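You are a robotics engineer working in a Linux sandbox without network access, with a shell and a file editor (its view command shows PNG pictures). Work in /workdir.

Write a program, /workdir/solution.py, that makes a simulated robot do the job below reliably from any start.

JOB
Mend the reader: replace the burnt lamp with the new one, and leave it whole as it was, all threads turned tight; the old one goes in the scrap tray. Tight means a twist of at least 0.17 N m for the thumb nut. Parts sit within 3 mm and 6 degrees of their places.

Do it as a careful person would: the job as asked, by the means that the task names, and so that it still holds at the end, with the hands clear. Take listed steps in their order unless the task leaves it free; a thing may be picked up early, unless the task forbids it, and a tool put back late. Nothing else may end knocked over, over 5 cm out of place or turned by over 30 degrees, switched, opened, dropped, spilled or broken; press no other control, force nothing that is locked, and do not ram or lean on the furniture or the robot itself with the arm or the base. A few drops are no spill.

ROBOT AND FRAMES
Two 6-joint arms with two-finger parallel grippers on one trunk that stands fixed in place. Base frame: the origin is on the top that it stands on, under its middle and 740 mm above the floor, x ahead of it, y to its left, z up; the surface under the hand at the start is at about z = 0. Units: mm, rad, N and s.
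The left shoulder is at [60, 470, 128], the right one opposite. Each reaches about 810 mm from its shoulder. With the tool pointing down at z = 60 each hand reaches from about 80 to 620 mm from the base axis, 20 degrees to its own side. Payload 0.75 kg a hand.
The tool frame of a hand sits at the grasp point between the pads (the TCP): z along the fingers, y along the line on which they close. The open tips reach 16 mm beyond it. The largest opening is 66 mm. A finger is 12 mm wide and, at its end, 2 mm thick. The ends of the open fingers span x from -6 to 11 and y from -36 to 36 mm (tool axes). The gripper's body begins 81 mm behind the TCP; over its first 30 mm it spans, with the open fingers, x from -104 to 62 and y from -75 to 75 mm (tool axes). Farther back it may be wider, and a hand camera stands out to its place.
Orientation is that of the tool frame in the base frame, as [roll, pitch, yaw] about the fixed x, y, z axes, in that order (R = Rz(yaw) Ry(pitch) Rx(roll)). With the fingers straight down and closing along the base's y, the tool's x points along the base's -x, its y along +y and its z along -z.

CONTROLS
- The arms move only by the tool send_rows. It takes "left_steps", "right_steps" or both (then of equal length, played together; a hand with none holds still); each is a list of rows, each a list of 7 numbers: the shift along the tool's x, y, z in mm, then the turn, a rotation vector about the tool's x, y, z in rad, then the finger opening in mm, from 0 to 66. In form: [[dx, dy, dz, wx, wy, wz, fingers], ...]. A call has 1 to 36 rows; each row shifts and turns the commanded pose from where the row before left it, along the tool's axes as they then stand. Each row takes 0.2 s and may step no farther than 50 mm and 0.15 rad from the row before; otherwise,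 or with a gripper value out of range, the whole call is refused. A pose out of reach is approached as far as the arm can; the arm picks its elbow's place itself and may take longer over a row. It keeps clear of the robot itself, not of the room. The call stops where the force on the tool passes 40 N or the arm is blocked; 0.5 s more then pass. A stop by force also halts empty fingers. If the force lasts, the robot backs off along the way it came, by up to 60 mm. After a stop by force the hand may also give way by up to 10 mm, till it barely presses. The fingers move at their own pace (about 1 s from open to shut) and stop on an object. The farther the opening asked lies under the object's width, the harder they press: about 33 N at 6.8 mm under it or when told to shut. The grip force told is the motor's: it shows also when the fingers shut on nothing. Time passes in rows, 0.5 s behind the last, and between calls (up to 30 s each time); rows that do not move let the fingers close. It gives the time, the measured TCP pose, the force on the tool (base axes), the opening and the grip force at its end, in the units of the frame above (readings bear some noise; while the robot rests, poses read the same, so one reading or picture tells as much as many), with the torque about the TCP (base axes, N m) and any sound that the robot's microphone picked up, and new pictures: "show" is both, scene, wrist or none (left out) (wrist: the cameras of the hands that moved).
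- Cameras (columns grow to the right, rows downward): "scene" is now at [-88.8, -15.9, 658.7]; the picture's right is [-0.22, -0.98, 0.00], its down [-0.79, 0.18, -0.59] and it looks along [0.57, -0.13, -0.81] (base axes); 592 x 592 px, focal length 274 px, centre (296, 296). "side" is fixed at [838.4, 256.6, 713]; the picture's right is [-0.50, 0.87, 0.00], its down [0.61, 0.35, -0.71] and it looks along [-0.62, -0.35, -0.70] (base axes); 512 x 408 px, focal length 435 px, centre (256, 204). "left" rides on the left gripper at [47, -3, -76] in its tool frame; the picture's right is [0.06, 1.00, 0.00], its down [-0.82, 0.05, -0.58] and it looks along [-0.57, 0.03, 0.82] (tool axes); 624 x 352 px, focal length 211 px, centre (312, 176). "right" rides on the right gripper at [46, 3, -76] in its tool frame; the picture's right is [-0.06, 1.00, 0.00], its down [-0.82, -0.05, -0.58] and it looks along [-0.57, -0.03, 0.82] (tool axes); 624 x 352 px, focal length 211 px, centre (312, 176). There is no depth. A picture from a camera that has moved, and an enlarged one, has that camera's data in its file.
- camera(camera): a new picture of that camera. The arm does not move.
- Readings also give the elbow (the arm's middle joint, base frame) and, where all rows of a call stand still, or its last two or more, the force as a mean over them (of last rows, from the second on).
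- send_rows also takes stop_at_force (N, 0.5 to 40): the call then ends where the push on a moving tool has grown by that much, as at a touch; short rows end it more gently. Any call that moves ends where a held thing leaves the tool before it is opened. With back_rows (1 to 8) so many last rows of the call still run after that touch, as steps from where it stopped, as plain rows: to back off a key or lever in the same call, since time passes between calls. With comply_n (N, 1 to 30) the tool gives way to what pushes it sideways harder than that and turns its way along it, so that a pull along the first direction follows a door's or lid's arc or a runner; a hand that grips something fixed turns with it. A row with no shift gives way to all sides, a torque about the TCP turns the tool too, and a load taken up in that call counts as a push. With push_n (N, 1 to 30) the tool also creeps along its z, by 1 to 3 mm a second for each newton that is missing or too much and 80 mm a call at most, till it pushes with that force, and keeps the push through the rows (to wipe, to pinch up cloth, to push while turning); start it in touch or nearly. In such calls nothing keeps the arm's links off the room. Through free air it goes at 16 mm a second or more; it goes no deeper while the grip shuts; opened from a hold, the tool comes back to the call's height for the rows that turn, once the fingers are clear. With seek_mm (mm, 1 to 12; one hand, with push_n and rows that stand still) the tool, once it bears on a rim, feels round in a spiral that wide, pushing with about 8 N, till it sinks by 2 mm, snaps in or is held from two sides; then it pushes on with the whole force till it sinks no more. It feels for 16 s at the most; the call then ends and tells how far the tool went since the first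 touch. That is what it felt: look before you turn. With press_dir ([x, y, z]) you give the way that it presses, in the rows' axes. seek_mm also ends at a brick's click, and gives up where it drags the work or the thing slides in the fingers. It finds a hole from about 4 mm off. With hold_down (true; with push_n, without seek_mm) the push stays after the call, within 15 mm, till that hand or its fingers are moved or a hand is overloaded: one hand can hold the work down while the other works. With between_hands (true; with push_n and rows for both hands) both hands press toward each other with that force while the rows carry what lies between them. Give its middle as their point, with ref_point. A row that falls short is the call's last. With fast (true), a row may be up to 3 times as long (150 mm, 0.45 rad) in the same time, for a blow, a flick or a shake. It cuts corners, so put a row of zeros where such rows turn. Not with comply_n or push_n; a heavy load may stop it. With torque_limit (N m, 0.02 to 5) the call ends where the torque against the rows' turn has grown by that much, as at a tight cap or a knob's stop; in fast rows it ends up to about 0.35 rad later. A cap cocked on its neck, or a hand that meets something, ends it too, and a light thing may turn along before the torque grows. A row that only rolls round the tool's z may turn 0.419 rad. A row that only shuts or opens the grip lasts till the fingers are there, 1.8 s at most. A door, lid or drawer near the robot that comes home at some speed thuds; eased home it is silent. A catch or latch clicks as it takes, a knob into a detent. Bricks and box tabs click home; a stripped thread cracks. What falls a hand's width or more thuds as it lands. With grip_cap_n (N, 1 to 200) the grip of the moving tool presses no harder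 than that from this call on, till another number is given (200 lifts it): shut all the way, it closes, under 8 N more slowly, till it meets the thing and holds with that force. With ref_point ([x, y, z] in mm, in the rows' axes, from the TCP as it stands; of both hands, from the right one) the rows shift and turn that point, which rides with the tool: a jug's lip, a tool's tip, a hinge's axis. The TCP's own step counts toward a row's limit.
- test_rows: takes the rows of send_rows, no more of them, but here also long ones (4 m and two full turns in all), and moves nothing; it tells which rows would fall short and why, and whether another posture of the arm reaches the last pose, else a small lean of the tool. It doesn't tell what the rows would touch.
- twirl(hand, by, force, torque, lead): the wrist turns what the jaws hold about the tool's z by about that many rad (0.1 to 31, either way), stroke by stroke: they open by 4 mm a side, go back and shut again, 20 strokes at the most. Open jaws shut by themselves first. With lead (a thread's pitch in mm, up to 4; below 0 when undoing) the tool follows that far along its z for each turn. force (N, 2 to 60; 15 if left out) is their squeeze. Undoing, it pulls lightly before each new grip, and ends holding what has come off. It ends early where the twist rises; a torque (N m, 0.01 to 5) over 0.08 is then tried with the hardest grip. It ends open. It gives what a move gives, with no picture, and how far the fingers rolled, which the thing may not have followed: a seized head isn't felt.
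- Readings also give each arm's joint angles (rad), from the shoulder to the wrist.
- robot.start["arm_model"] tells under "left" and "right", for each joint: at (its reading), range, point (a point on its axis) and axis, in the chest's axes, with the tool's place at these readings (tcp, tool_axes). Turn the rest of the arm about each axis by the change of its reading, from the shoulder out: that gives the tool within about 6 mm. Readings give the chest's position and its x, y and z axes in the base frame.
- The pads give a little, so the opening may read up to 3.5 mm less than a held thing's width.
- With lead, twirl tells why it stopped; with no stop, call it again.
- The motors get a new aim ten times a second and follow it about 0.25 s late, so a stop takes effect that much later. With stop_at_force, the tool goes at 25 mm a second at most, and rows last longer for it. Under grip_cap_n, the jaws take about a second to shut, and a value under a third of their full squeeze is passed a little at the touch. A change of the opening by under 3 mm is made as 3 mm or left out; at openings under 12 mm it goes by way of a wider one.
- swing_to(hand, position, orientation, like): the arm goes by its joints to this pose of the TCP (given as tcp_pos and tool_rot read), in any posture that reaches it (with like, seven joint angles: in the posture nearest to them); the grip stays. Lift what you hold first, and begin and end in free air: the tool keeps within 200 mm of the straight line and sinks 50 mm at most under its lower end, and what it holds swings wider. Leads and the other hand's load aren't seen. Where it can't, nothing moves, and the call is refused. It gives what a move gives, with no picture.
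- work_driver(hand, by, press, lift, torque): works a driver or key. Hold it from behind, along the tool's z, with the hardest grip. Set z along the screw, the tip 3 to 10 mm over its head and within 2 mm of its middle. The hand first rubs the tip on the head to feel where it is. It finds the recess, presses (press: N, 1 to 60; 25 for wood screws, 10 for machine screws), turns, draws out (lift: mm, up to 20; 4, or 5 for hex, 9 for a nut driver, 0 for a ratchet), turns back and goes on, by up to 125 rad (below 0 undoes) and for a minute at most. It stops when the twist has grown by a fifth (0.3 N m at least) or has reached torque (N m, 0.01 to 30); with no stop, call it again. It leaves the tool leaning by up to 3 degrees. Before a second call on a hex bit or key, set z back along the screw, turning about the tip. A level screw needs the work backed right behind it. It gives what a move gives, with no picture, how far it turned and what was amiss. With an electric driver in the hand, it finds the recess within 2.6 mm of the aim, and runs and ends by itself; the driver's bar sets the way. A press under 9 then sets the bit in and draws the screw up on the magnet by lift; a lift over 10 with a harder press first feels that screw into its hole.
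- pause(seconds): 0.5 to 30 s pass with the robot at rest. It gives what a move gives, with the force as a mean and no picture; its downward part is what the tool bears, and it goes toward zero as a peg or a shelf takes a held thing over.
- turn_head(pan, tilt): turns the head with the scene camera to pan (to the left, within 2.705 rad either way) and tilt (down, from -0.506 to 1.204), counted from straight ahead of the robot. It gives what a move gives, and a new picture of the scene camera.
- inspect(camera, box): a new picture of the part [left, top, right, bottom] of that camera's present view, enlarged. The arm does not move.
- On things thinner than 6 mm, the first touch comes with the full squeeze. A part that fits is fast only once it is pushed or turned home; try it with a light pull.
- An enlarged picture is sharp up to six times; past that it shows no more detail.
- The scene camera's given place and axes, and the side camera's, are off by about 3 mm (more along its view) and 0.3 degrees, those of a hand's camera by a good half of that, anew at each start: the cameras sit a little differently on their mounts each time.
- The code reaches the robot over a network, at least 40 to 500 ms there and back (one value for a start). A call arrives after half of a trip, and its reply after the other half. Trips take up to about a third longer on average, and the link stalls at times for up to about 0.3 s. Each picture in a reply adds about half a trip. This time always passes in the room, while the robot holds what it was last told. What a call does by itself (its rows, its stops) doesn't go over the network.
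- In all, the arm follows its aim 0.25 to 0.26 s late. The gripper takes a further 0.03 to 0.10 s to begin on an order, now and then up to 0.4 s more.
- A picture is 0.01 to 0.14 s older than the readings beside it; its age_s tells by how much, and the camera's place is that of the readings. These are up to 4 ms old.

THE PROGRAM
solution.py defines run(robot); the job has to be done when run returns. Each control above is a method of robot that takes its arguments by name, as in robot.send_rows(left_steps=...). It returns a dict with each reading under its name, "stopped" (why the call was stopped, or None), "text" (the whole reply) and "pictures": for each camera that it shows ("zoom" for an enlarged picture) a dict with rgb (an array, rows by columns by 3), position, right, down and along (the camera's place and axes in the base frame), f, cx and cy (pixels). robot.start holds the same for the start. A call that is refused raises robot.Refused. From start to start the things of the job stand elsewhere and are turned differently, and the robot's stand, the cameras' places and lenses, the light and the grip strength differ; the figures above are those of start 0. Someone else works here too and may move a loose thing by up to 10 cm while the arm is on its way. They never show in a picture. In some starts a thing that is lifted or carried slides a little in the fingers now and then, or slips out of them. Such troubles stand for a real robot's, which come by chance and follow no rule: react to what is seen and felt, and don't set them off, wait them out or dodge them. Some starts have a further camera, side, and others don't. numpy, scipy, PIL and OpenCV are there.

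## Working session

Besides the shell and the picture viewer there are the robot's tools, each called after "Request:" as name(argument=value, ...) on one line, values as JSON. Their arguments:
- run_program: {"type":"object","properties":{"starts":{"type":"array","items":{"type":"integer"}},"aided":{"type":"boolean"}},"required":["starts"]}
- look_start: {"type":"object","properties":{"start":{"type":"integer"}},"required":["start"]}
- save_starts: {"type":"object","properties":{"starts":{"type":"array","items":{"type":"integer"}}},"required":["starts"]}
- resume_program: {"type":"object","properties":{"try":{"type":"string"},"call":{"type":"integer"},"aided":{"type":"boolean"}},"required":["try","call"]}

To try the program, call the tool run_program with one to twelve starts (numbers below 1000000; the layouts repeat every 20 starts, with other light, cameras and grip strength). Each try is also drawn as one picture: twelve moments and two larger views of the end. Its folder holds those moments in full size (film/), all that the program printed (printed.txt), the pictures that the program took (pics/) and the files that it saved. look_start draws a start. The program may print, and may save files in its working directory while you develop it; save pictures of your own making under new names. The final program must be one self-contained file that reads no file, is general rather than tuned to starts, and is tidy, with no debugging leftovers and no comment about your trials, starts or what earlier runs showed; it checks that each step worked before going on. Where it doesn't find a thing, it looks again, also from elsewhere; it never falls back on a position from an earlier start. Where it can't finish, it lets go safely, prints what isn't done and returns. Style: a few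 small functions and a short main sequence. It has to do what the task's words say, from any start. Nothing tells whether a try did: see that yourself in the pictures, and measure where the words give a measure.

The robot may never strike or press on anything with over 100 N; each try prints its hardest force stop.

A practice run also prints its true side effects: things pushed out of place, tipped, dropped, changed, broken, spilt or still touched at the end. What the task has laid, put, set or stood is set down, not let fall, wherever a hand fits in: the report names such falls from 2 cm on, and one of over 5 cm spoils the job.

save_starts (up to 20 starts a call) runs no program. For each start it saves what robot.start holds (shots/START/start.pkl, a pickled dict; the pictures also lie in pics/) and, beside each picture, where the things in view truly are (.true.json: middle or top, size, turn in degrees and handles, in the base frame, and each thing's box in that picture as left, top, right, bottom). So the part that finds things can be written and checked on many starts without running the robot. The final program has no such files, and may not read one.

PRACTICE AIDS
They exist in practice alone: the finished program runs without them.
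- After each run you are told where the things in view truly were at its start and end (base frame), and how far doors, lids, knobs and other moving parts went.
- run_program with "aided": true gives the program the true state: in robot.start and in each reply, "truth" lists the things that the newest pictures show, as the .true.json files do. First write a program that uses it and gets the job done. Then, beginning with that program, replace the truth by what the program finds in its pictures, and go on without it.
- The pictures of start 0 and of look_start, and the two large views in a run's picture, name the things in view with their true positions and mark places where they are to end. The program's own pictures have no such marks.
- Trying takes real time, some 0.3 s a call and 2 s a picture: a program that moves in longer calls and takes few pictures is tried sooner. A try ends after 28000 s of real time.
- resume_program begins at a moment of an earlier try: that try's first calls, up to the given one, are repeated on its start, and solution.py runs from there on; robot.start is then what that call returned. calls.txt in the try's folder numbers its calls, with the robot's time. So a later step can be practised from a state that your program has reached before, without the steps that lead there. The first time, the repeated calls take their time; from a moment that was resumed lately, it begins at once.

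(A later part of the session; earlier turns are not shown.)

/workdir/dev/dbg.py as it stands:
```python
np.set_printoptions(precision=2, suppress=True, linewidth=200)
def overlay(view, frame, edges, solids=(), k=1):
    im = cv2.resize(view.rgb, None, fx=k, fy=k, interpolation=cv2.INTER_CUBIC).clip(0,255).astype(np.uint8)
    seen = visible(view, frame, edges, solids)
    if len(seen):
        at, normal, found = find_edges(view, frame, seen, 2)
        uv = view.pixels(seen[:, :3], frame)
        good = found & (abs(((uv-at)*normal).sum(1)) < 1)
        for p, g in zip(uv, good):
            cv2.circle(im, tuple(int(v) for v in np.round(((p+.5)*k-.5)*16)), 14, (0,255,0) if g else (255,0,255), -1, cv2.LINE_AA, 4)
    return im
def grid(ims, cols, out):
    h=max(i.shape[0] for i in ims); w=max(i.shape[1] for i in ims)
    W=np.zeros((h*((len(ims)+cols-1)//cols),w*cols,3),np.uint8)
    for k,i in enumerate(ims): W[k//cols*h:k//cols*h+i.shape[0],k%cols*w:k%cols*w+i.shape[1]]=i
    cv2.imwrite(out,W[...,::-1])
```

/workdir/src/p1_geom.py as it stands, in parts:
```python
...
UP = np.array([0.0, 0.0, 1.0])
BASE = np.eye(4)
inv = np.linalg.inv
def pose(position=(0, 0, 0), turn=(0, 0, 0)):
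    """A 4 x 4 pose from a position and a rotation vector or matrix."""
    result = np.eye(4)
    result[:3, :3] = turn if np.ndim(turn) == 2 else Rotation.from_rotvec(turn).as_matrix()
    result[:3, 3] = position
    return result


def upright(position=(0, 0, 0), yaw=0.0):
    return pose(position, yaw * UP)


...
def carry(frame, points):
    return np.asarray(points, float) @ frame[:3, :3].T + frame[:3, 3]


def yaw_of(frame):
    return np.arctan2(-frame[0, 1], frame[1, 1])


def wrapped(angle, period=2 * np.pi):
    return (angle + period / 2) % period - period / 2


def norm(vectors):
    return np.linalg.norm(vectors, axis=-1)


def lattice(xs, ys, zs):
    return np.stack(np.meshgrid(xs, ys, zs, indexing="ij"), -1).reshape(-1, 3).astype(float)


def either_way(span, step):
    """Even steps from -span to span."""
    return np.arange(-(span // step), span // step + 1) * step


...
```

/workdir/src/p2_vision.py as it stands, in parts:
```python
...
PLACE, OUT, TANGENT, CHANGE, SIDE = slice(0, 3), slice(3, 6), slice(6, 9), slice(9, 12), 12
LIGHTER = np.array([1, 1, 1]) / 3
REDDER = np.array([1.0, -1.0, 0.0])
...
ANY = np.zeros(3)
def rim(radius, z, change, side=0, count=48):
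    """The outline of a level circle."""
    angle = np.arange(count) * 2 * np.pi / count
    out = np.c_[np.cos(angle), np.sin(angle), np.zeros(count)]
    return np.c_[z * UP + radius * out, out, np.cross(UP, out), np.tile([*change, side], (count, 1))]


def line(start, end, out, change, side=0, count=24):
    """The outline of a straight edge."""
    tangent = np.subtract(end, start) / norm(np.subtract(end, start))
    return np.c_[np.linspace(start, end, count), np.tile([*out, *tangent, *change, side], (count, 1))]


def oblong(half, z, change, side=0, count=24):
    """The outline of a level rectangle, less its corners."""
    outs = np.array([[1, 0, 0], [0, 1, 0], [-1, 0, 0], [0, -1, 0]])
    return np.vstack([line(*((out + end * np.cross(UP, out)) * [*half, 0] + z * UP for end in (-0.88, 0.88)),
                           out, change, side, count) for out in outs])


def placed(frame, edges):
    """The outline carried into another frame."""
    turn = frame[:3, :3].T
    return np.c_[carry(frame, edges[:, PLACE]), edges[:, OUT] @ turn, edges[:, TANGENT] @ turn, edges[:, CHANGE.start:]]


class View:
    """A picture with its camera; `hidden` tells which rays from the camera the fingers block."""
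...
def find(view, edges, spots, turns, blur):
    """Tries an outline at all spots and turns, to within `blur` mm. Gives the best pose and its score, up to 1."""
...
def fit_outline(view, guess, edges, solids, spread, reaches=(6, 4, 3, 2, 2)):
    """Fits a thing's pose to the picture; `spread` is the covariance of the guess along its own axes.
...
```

View /workdir/pics/m.png

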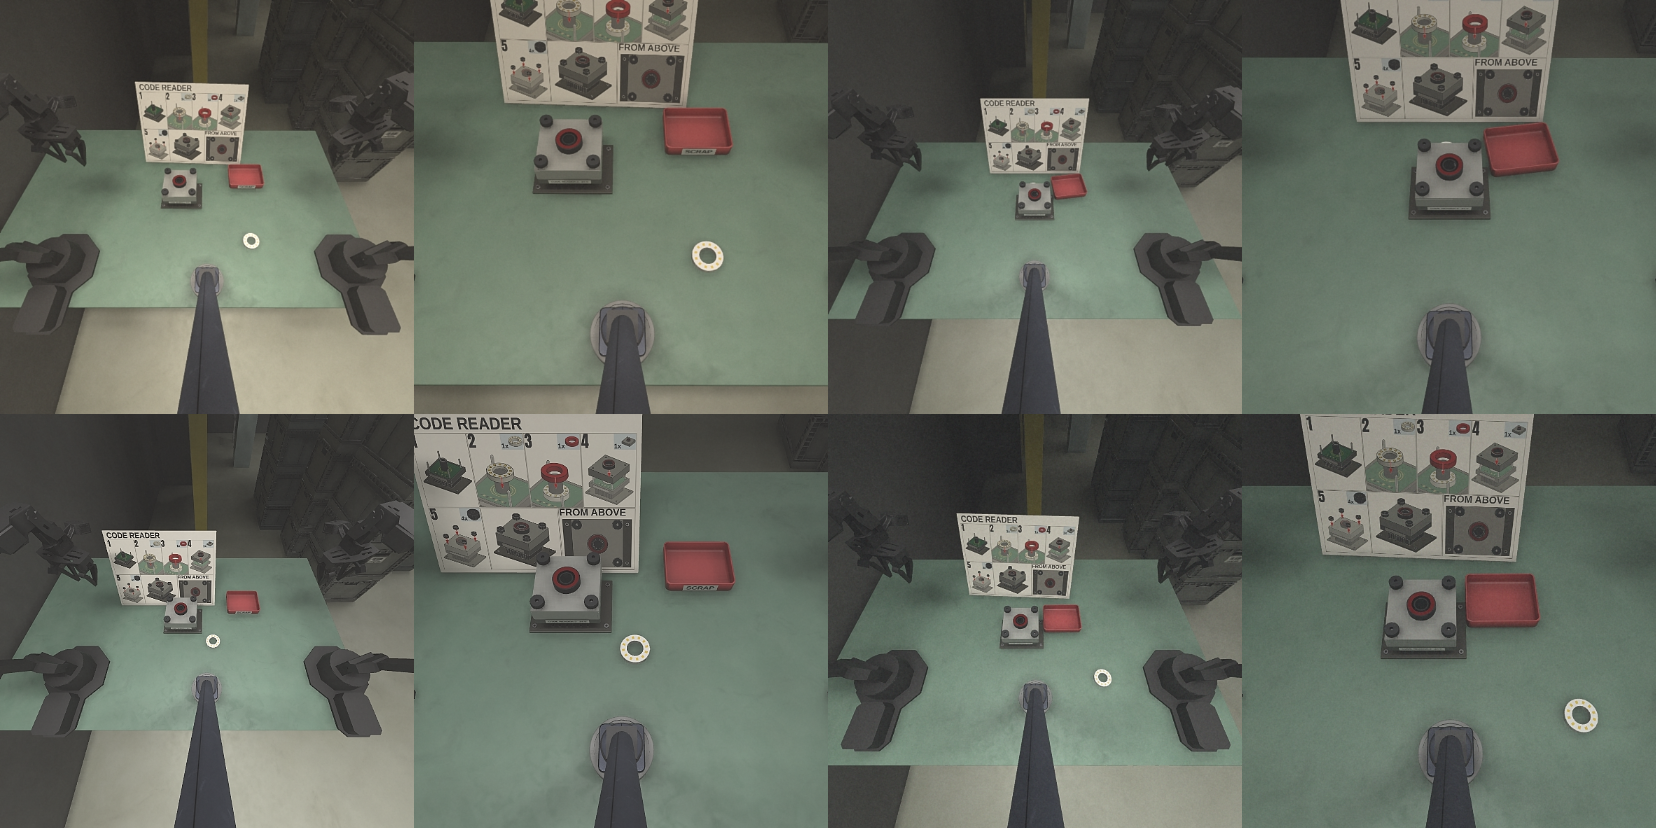

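```bash
cd /workdir && cat > src/p3_things.py <<'EOF'


# ---------------------------------------------------------------- the things of the job

STUDS = np.array([(-47, 47, 0), (47, -47, 0), (47, 47, 0), (-47, -47, 0)])
BOARD, COVER_TOP, STUD_TOP, READER_TOP = 58, 88, 100, 104
RING_HEIGHT, TRAY_FLOOR = 12, 4


class Thing:
    """A box with rounded corners whose pose is that of its foot. `width` and `grip` tell where the fingers
    take it, and it is sought in steps of `grain`. Its outline is the same again after a turn by `period`."""

    def __init__(self, name, height, radius=0, half=(0, 0), edges=(), solids=(), width=0, grip=19, grain=3,
                 period=0, lean=0, hollow=False, at=None):
        self.name, self.height, self.radius, self.half = name, height, radius, np.array(half)
        self.edges, self.solids, self.period = np.vstack(edges) if len(edges) else None, solids, period
        self.width, self.grip, self.grain, self.lean, self.hollow = width, grip, grain, lean, hollow
        self.pose = at

    @property
    def position(self):
        return self.pose[:3, 3]

    @property
    def extent(self):
        return norm(self.half) + self.radius

    def distance(self, points):
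        local = carry(inv(self.pose), points)
        local[..., 0] -= self.lean * local[..., 2]
        over = abs(local[..., :2]) - self.half
        aside = norm(np.maximum(over, 0)) + np.minimum(over.max(-1), 0) - self.radius
        return np.maximum(abs(aside) if self.hollow else aside, local[..., 2] - self.height)

    def underside(self):
        """Points round its foot, in its own frame."""
        out = rim(1, 0, ANY, count=16)[:, OUT]
        return out * self.radius + np.clip(3 * out, -1, 1) * [*self.half, 0]

    def search(self, view, spots, yaws=None):
        """The likeliest pose in the view at which it stands on one of the spots."""
        turn = self.grain / self.extent
        yaws = np.arange(0, self.period + 1e-6, turn) if yaws is None else yaws
        few = self.edges[::len(self.edges) // 64 + 1]
        guess = find(view, few, spots, [upright(yaw=yaw) for yaw in yaws], self.grain)[0]
        steps = either_way(3, 1) / 3
        turns = [upright(yaw=yaw_of(guess) + step * turn) for step in (steps if self.period else [0])]
        return find(view, self.edges, guess[:3, 3] + self.grain * lattice(steps, steps, [0]), turns, self.grain / 2)[0]

    def fit(self, view, guess, rise=4.0):
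        """Its pose as it stands upright about at the guess, within `rise` mm of that height; None if it does not."""
        spread = np.diag([5, 5, rise, 0.02, 0.02, 0.1 if self.period else 1e-4]) ** 2
        seen, _, share = fit_outline(view, guess, self.edges, self.solids, spread)
        return upright(seen[:3, 3], yaw_of(seen)) if share > 0.55 else None


def new_nut(number):
    edges = [rim(12.23, 14.7, LIGHTER, -1, 40), rim(3.27, 15, LIGHTER, -1, 12), rim(12.23, 4.3, LIGHTER, 1, 40)]
    return Thing(f"thumb nut {number}", 15, 12.3, edges=edges, width=24, grip=19.5, grain=2.5)


def new_cover():
    edges = [rim(23, 46, -REDDER), rim(16.33, 46, REDDER, count=36), rim(24, 46, LIGHTER, -1), oblong((60, 60), 30, ANY)]
    return Thing("cover", 46, half=(60, 60), edges=edges, solids=[(0, 0, 24, 46)], width=48, grip=49.5, grain=5,
                 period=np.pi / 2)


def new_reader():
    """The reader's body, with the outline that it has when it is closed."""
    edges = [placed(pose(BOARD * UP), new_cover().edges)]
    edges += [placed(pose(stud + COVER_TOP * UP), new_nut(0).edges[:52]) for stud in STUDS]
    solids = [(0, 0, 24, READER_TOP)] + [(x, y, 12.3, COVER_TOP + 15) for x, y, _ in STUDS]
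    return Thing("reader", BOARD, half=(61, 61), edges=edges, solids=solids, grain=5, period=np.pi / 2)


def reader_posts(frame):
    """The lens barrel and the studs."""
    return [Thing("lens", READER_TOP, 12.5, at=frame)] + [Thing("stud", STUD_TOP, 3, at=frame @ pose(stud)) for stud in STUDS]


def new_ring(name, change, hole):
    """A lamp or the diffuser; `change` is how the colour changes from it to its surroundings."""
    edges = [rim(28, RING_HEIGHT, change, -1, 64), rim(hole, RING_HEIGHT, -change, 1, 48), rim(28, 0, change, 1, 48)]
    return Thing(name, RING_HEIGHT, 28, edges=edges, width=56)


def new_tray():
    edges = [oblong((70, 55), 30, -REDDER, -1, 14), oblong((69, 54), 1, -REDDER, 1, 14)]
    return Thing("scrap tray", 30, half=(70, 55), edges=edges, grain=7, period=np.pi, hollow=True)


def new_leaflet():
    """The leaflet with the room behind it."""
    lean = np.tan(np.radians(30))
    up = np.array([lean, 0, 1]) / np.hypot(lean, 1)
    low, high = (np.array([[-100 + lean * z, y, z] for y in (-210, 210)]) for z in (3, 265))
    edges = [line(*low, -up, -LIGHTER, count=16), line(*high, up, -LIGHTER, count=16),
             line(low[0], high[0], (0, -1, 0), -LIGHTER, count=14), line(low[1], high[1], (0, 1, 0), -LIGHTER, count=14)]
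    return Thing("leaflet", 265, half=(100, 215), edges=edges, grain=12, period=2 * np.pi, lean=lean)


def robot_body(arms):
    """The robot's own fixed parts, as things to keep clear of."""
    parts = [Thing("mast", 700, 26, at=pose((-5, 0, 0))), Thing("mast foot", 75, 50, at=BASE)]
    for arm in arms:
        foot = pose((*arm.shoulder[:2], 0))
        parts += [Thing("shoulder", 200, 70, at=foot), Thing("arm foot", 40, 108, at=foot)]
    return parts


def gripper_points(opening):
    """Points on the underside of a gripper, in its tool frame."""
    fingers = [(x * (1 + back / 32), side * (opening / 2 + y * (2 + 0.55 * back)), 16 - back)
               for back in range(0, 91, 10) for x in (-7, 0, 9) for y in (0, 1) for side in (-1, 1)]
    return np.vstack([fingers, lattice((-30, 0, 30), either_way(75, 15), (-81,)),
                      lattice(range(-104, -30, 15), (-30, 0, 30), (-81,)), lattice((25, 48, 70), (-25, 0, 25), (-62, -100))])
EOF
cat > dev/t1.py <<'EOF'
import pickle,glob,time
src=''.join(open(f).read() for f in sorted(glob.glob('src/p[1-4]*.py')))
exec(src); exec(open('dev/dbg.py').read())
ims=[]
for f in sorted(glob.glob('runs/01[67]_start*/survey.pkl'),key=lambda f:int(f.split('start')[1].split('/')[0])):
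    d=pickle.load(open(f,'rb')); T={t['name']:t for t in d['truth']}
    whole,mid=View(d['whole']),View(d['mid'])
    out=f.split('/')[1]; known=[Thing("mast foot", 75, 50, at=BASE)]
    for thing,name,view,xs in ((new_leaflet(),'leaflet',whole,(300,800)),(new_reader(),'reader cover',mid,(40,500)),(new_tray(),'scrap tray',mid,(40,500)),(new_ring('l',-LIGHTER,16),'new lamp',mid,(40,500))):
        t=time.time()
        spots=lattice(np.arange(*xs,thing.grain),either_way(400,thing.grain),[0])
        spots=spots[np.min([k.distance(spots) for k in known],0)>thing.radius]
        g=thing.search(view,spots,either_way(0.6,0.04) if name=='leaflet' else None)
        v=View(d[name]) if name in d else view
        spread = np.diag([5, 5, 1, 0.02, 0.02, 0.1 if thing.period else 1e-4]) ** 2
        seen,_,share=fit_outline(v,g,thing.edges,thing.solids,spread)
        thing.pose=seen; known.append(thing)
        out+=f' | {name[:4]} {share:.2f} {(seen[:3,3]-np.r_[T[name]["centre"][:2],0]).round(0) if name in T else None} {np.degrees(wrapped(yaw_of(seen)-np.radians(T[name]["yaw"]+90),thing.period or 1e-9)) if name in T else 0:.1f} {time.time()-t:.0f}s'
        if f.endswith(('start0/survey.pkl','start13/survey.pkl')): ims.append(overlay(v,seen,thing.edges,thing.solids))
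    print(out)
grid([cv2.resize(i,None,fx=.7,fy=.7) for i in ims],4,'pics/m.png')
EOF
python3 dev/t1.py
```

```text
016_start0 | leaf 1.00 None 0.0 1s | read 0.93 [ 2. -0.  0.] -0.1 6s | scra 0.59 [ 1. -0. -0.] 89.7 4s | new  0.75 [ 1. -0. -1.] -0.0 0s
016_start1 | leaf 1.00 [0. 1. 0.] 0.3 1s | read 0.90 [-2.  1.  0.] -0.2 5s | scra 0.50 [-5. -2. -0.] 89.7 3s | new  0.73 [-3.  1. -1.] 0.0 0s
016_start2 | leaf 1.00 None 0.0 1s | read 0.91 [-3.  3. -1.] -0.0 7s | scra 0.77 [-2.  3. -1.] 89.7 4s | new  0.11 [14. 51. -0.] 0.0 0s
016_start3 | leaf 0.93 [2. 4. 0.] -0.1 1s | read 0.92 [-1.  5. -1.] -0.0 6s | scra 0.93 [-1.  5. -1.] 89.8 4s | new  0.75 [-1.  5. -1.] 0.0 0s
016_start4 | leaf 1.00 None 0.0 1s | read 0.94 [-4.  2. -1.] 0.3 7s | scra 0.88 [-3.  3. -0.] 89.8 4s | new  0.79 [-3.  2. -1.] -0.0 1s
016_start5 | leaf 1.00 None 0.0 1s | read 0.94 [ 2. -1. -1.] -0.2 6s | scra 0.71 [ 2. -1. -1.] -89.7 4s | new  0.74 [ 2.  0. -1.] -0.0 0s
016_start6 | leaf 0.78 None 0.0 1s | read 0.87 [ 4. -3. -3.] -0.5 7s | scra 0.61 [ 2. -1. -1.] 89.6 4s | new  0.49 [ 3. -0. -1.] -0.0 1s
016_start7 | leaf 1.00 None 0.0 1s | read 0.94 [ 1. -2. -2.] -0.2 7s | scra 0.68 [ 0. -1. -1.] 89.3 4s | new  0.59 [ 1. -2. -1.] -0.0 0s
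016_start8 | leaf 1.00 [9. 1. 1.] 1.1 1s | read 0.89 [ 5. -0.  1.] -0.1 6s | scra 0.66 [ 6. -2. -1.] -89.8 4s | new  0.73 [ 5. -0. -1.] -0.0 0s
016_start9 | leaf 1.00 [ 2.  3. -0.] 0.3 1s | read 0.94 [-1.  2. -2.] -0.0 6s | scra 0.73 [-2.  3. -0.] -89.9 4s | new  0.58 [-1.  2. -1.] 0.0 0s
017_start12 | leaf 0.98 [8. 2. 1.] 1.2 1s | read 0.88 [2. 1. 2.] -0.1 7s | scra 0.62 [ 3. -0. -0.] 89.9 4s | new  0.88 [ 4.  2. -0.] -0.0 0s
017_start13 | leaf 0.92 [ 1.  3. -0.] 0.4 1s | read 0.87 [-2.  2. -0.] 0.0 6s | scra 0.61 [-3.  2. -0.] -89.9 4s | new  0.78 [-2.  2. -1.] 0.0 0s
017_start15 | leaf 1.00 [ 4. -2.  0.] 0.5 1s | read 0.92 [ 1. -3. -1.] -0.1 6s | scra 0.69 [ 1. -3. -0.] 89.8 4s | new  0.64 [ 1. -4. -1.] 0.0 0s
017_start16 | leaf 0.95 [ 4. -2. -1.] 0.5 1s | read 0.86 [ 1. -2. -2.] 0.1 6s | scra 0.64 [ 1. -1. -1.] -89.6 4s | new  0.66 [ 0. -2. -1.] 0.0 0s
017_start17 | leaf 0.93 [4. 2. 0.] 1.1 1s | read 0.95 [ 1. -0. -0.] 0.1 6s | scra 0.95 [ 2. -0. -1.] -89.6 4s | new  0.78 [ 1. -0. -1.] -0.0 0s
017_start18 | leaf 1.00 [-4.  0.  0.] 0.9 1s | read 0.88 [-7. -1.  0.] 0.0 6s | scra 0.89 [-6. -1. -1.] -89.9 4s | new  0.71 [-6. -1. -1.] -0.0 0s
017_start19 | leaf 1.00 [ 5. -1.  1.] 0.1 1s | read 0.92 [ 1. -1.  1.] -0.2 6s | scra 0.88 [ 1. -1. -1.] -89.6 4s | new  0.85 [ 2. -1. -1.] -0.0 0s
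```

View /workdir/pics/m.png

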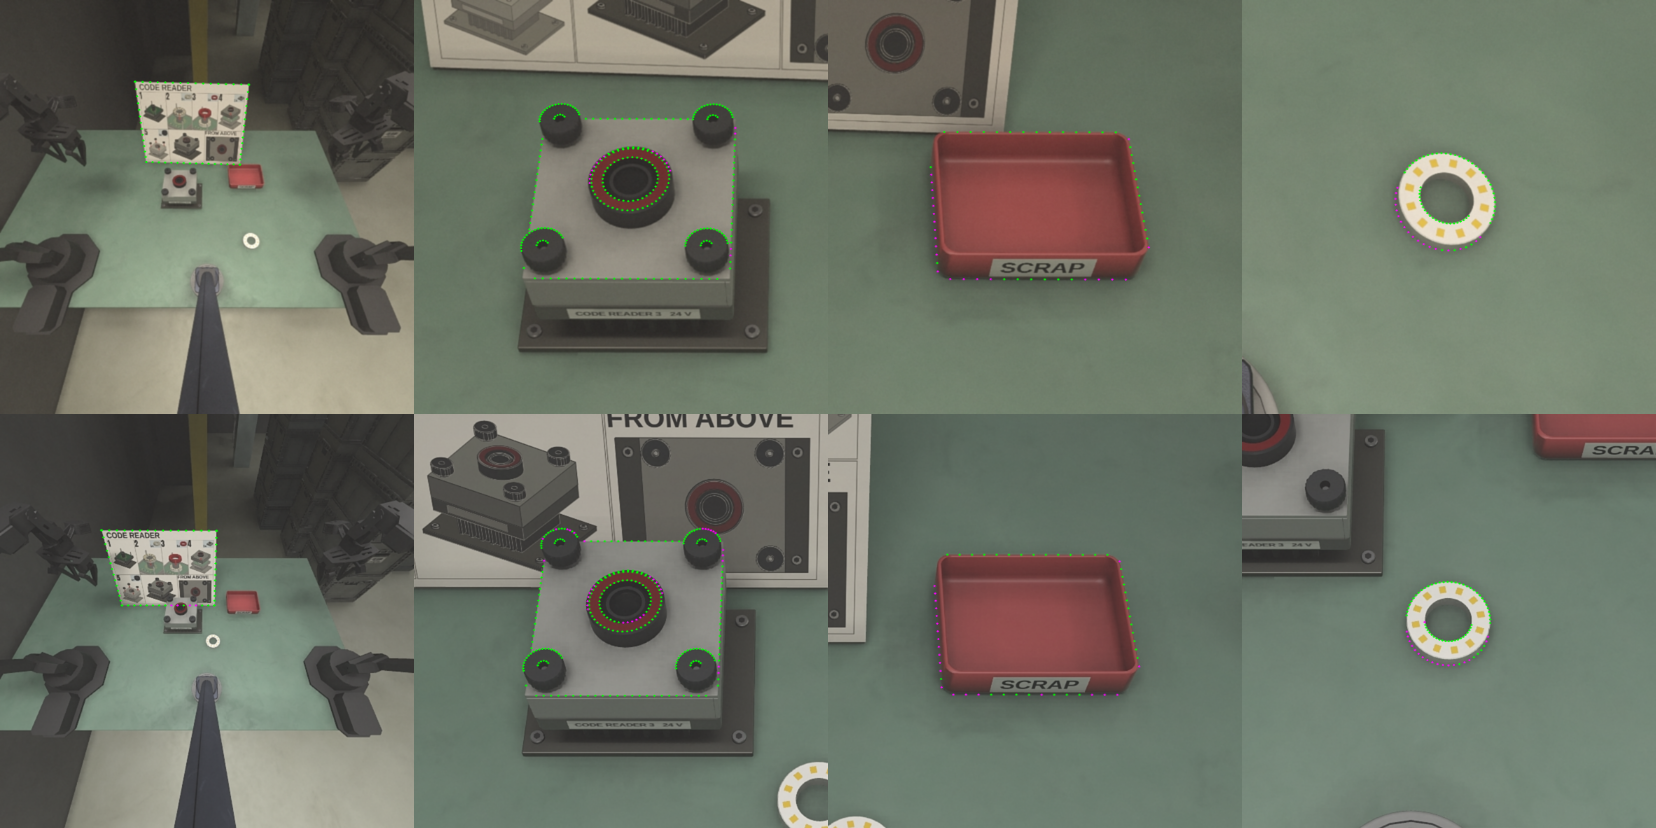

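```bash
cd /workdir && cat > dev/t2.py <<'EOF'
import pickle,glob,time
src=''.join(open(f).read() for f in sorted(glob.glob('src/p[1-4]*.py')))
exec(src); exec(open('dev/dbg.py').read())
D=[pickle.load(open(f,'rb')) for f in sorted(glob.glob('runs/01[67]_start*/survey.pkl'))]
def ev(name,edges,period):
    out=[]
    for d in D:
        if name not in d: continue
        T={t['name']:t for t in d['truth']}[name]; v=View(d[name])
        th=Thing('x',12,28 if not period else 0,half=(70,55) if period else (0,0),edges=edges,period=period)
        c=np.r_[T['centre'][:2],0]
        g=find(v,th.edges,c+lattice(either_way(8,1),either_way(8,1),[0]),[upright(yaw=np.radians(T['yaw']))],1.5)[0]
        seen,_,share=fit_outline(v,g,th.edges,(),np.diag([5,5,3,.01,.01,0.1 if period else 1e-4])**2)
        out.append((share,seen[2,3]))
    out=np.array(out); return out.mean(0),out[:,0].min()
for R in (27.5,27.75,28):
  for r in (14.75,15,15.25,15.5,16):
    print(R,r,ev('new lamp',[rim(R,12,-LIGHTER),rim(r,12,LIGHTER,count=32)],0))
for a,b in ((0,0),(0.5,0.5),(0.5,1.5),(0.5,2.5),(0,2),(0,3),(1,2)):
    print(a,b,ev('scrap tray',[oblong((70-a,55-a),29.5,-REDDER,-1,14),oblong((70-b,55-b),1,-REDDER,1,14)],np.pi))
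EOF
python3 dev/t2.py
```

```text
27.5 14.75 (array([0.69, 5.35]), np.float64(0.125))
27.5 15 (array([0.78, 5.52]), np.float64(0.1125))
27.5 15.25 (array([0.93, 5.09]), np.float64(0.075))
27.5 15.5 (array([0.83, 3.23]), np.float64(0.075))
27.5 16 (array([0.69, 3.53]), np.float64(0.125))
27.75 14.75 (array([0.64, 2.2 ]), np.float64(0.125))
27.75 15 (array([0.74, 2.35]), np.float64(0.075))
27.75 15.25 (array([0.87, 2.4 ]), np.float64(0.075))
27.75 15.5 (array([0.95, 1.85]), np.float64(0.1125))
27.75 16 (array([0.74, 1.39]), np.float64(0.0875))
28 14.75 (array([ 0.6, -1.2]), np.float64(0.125))
28 15 (array([ 0.71, -1.02]), np.float64(0.1))
28 15.25 (array([ 0.81, -0.89]), np.float64(0.1))
28 15.5 (array([ 0.94, -0.99]), np.float64(0.1))
28 16 (array([ 0.77, -1.85]), np.float64(0.1))
0 0 (array([ 0.75, -4.63]), np.float64(0.5357142857142857))
0.5 0.5 (array([ 0.8 , -2.36]), np.float64(0.5714285714285714))
0.5 1.5 (array([ 0.82, -1.26]), np.float64(0.5714285714285714))
0.5 2.5 (array([0.85, 0.57]), np.float64(0.6428571428571429))
0 2 (array([ 0.82, -1.82]), np.float64(0.5892857142857143))
0 3 (array([0.83, 0.08]), np.float64(0.625))
1 2 (array([0.82, 0.54]), np.float64(0.6428571428571429))
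```

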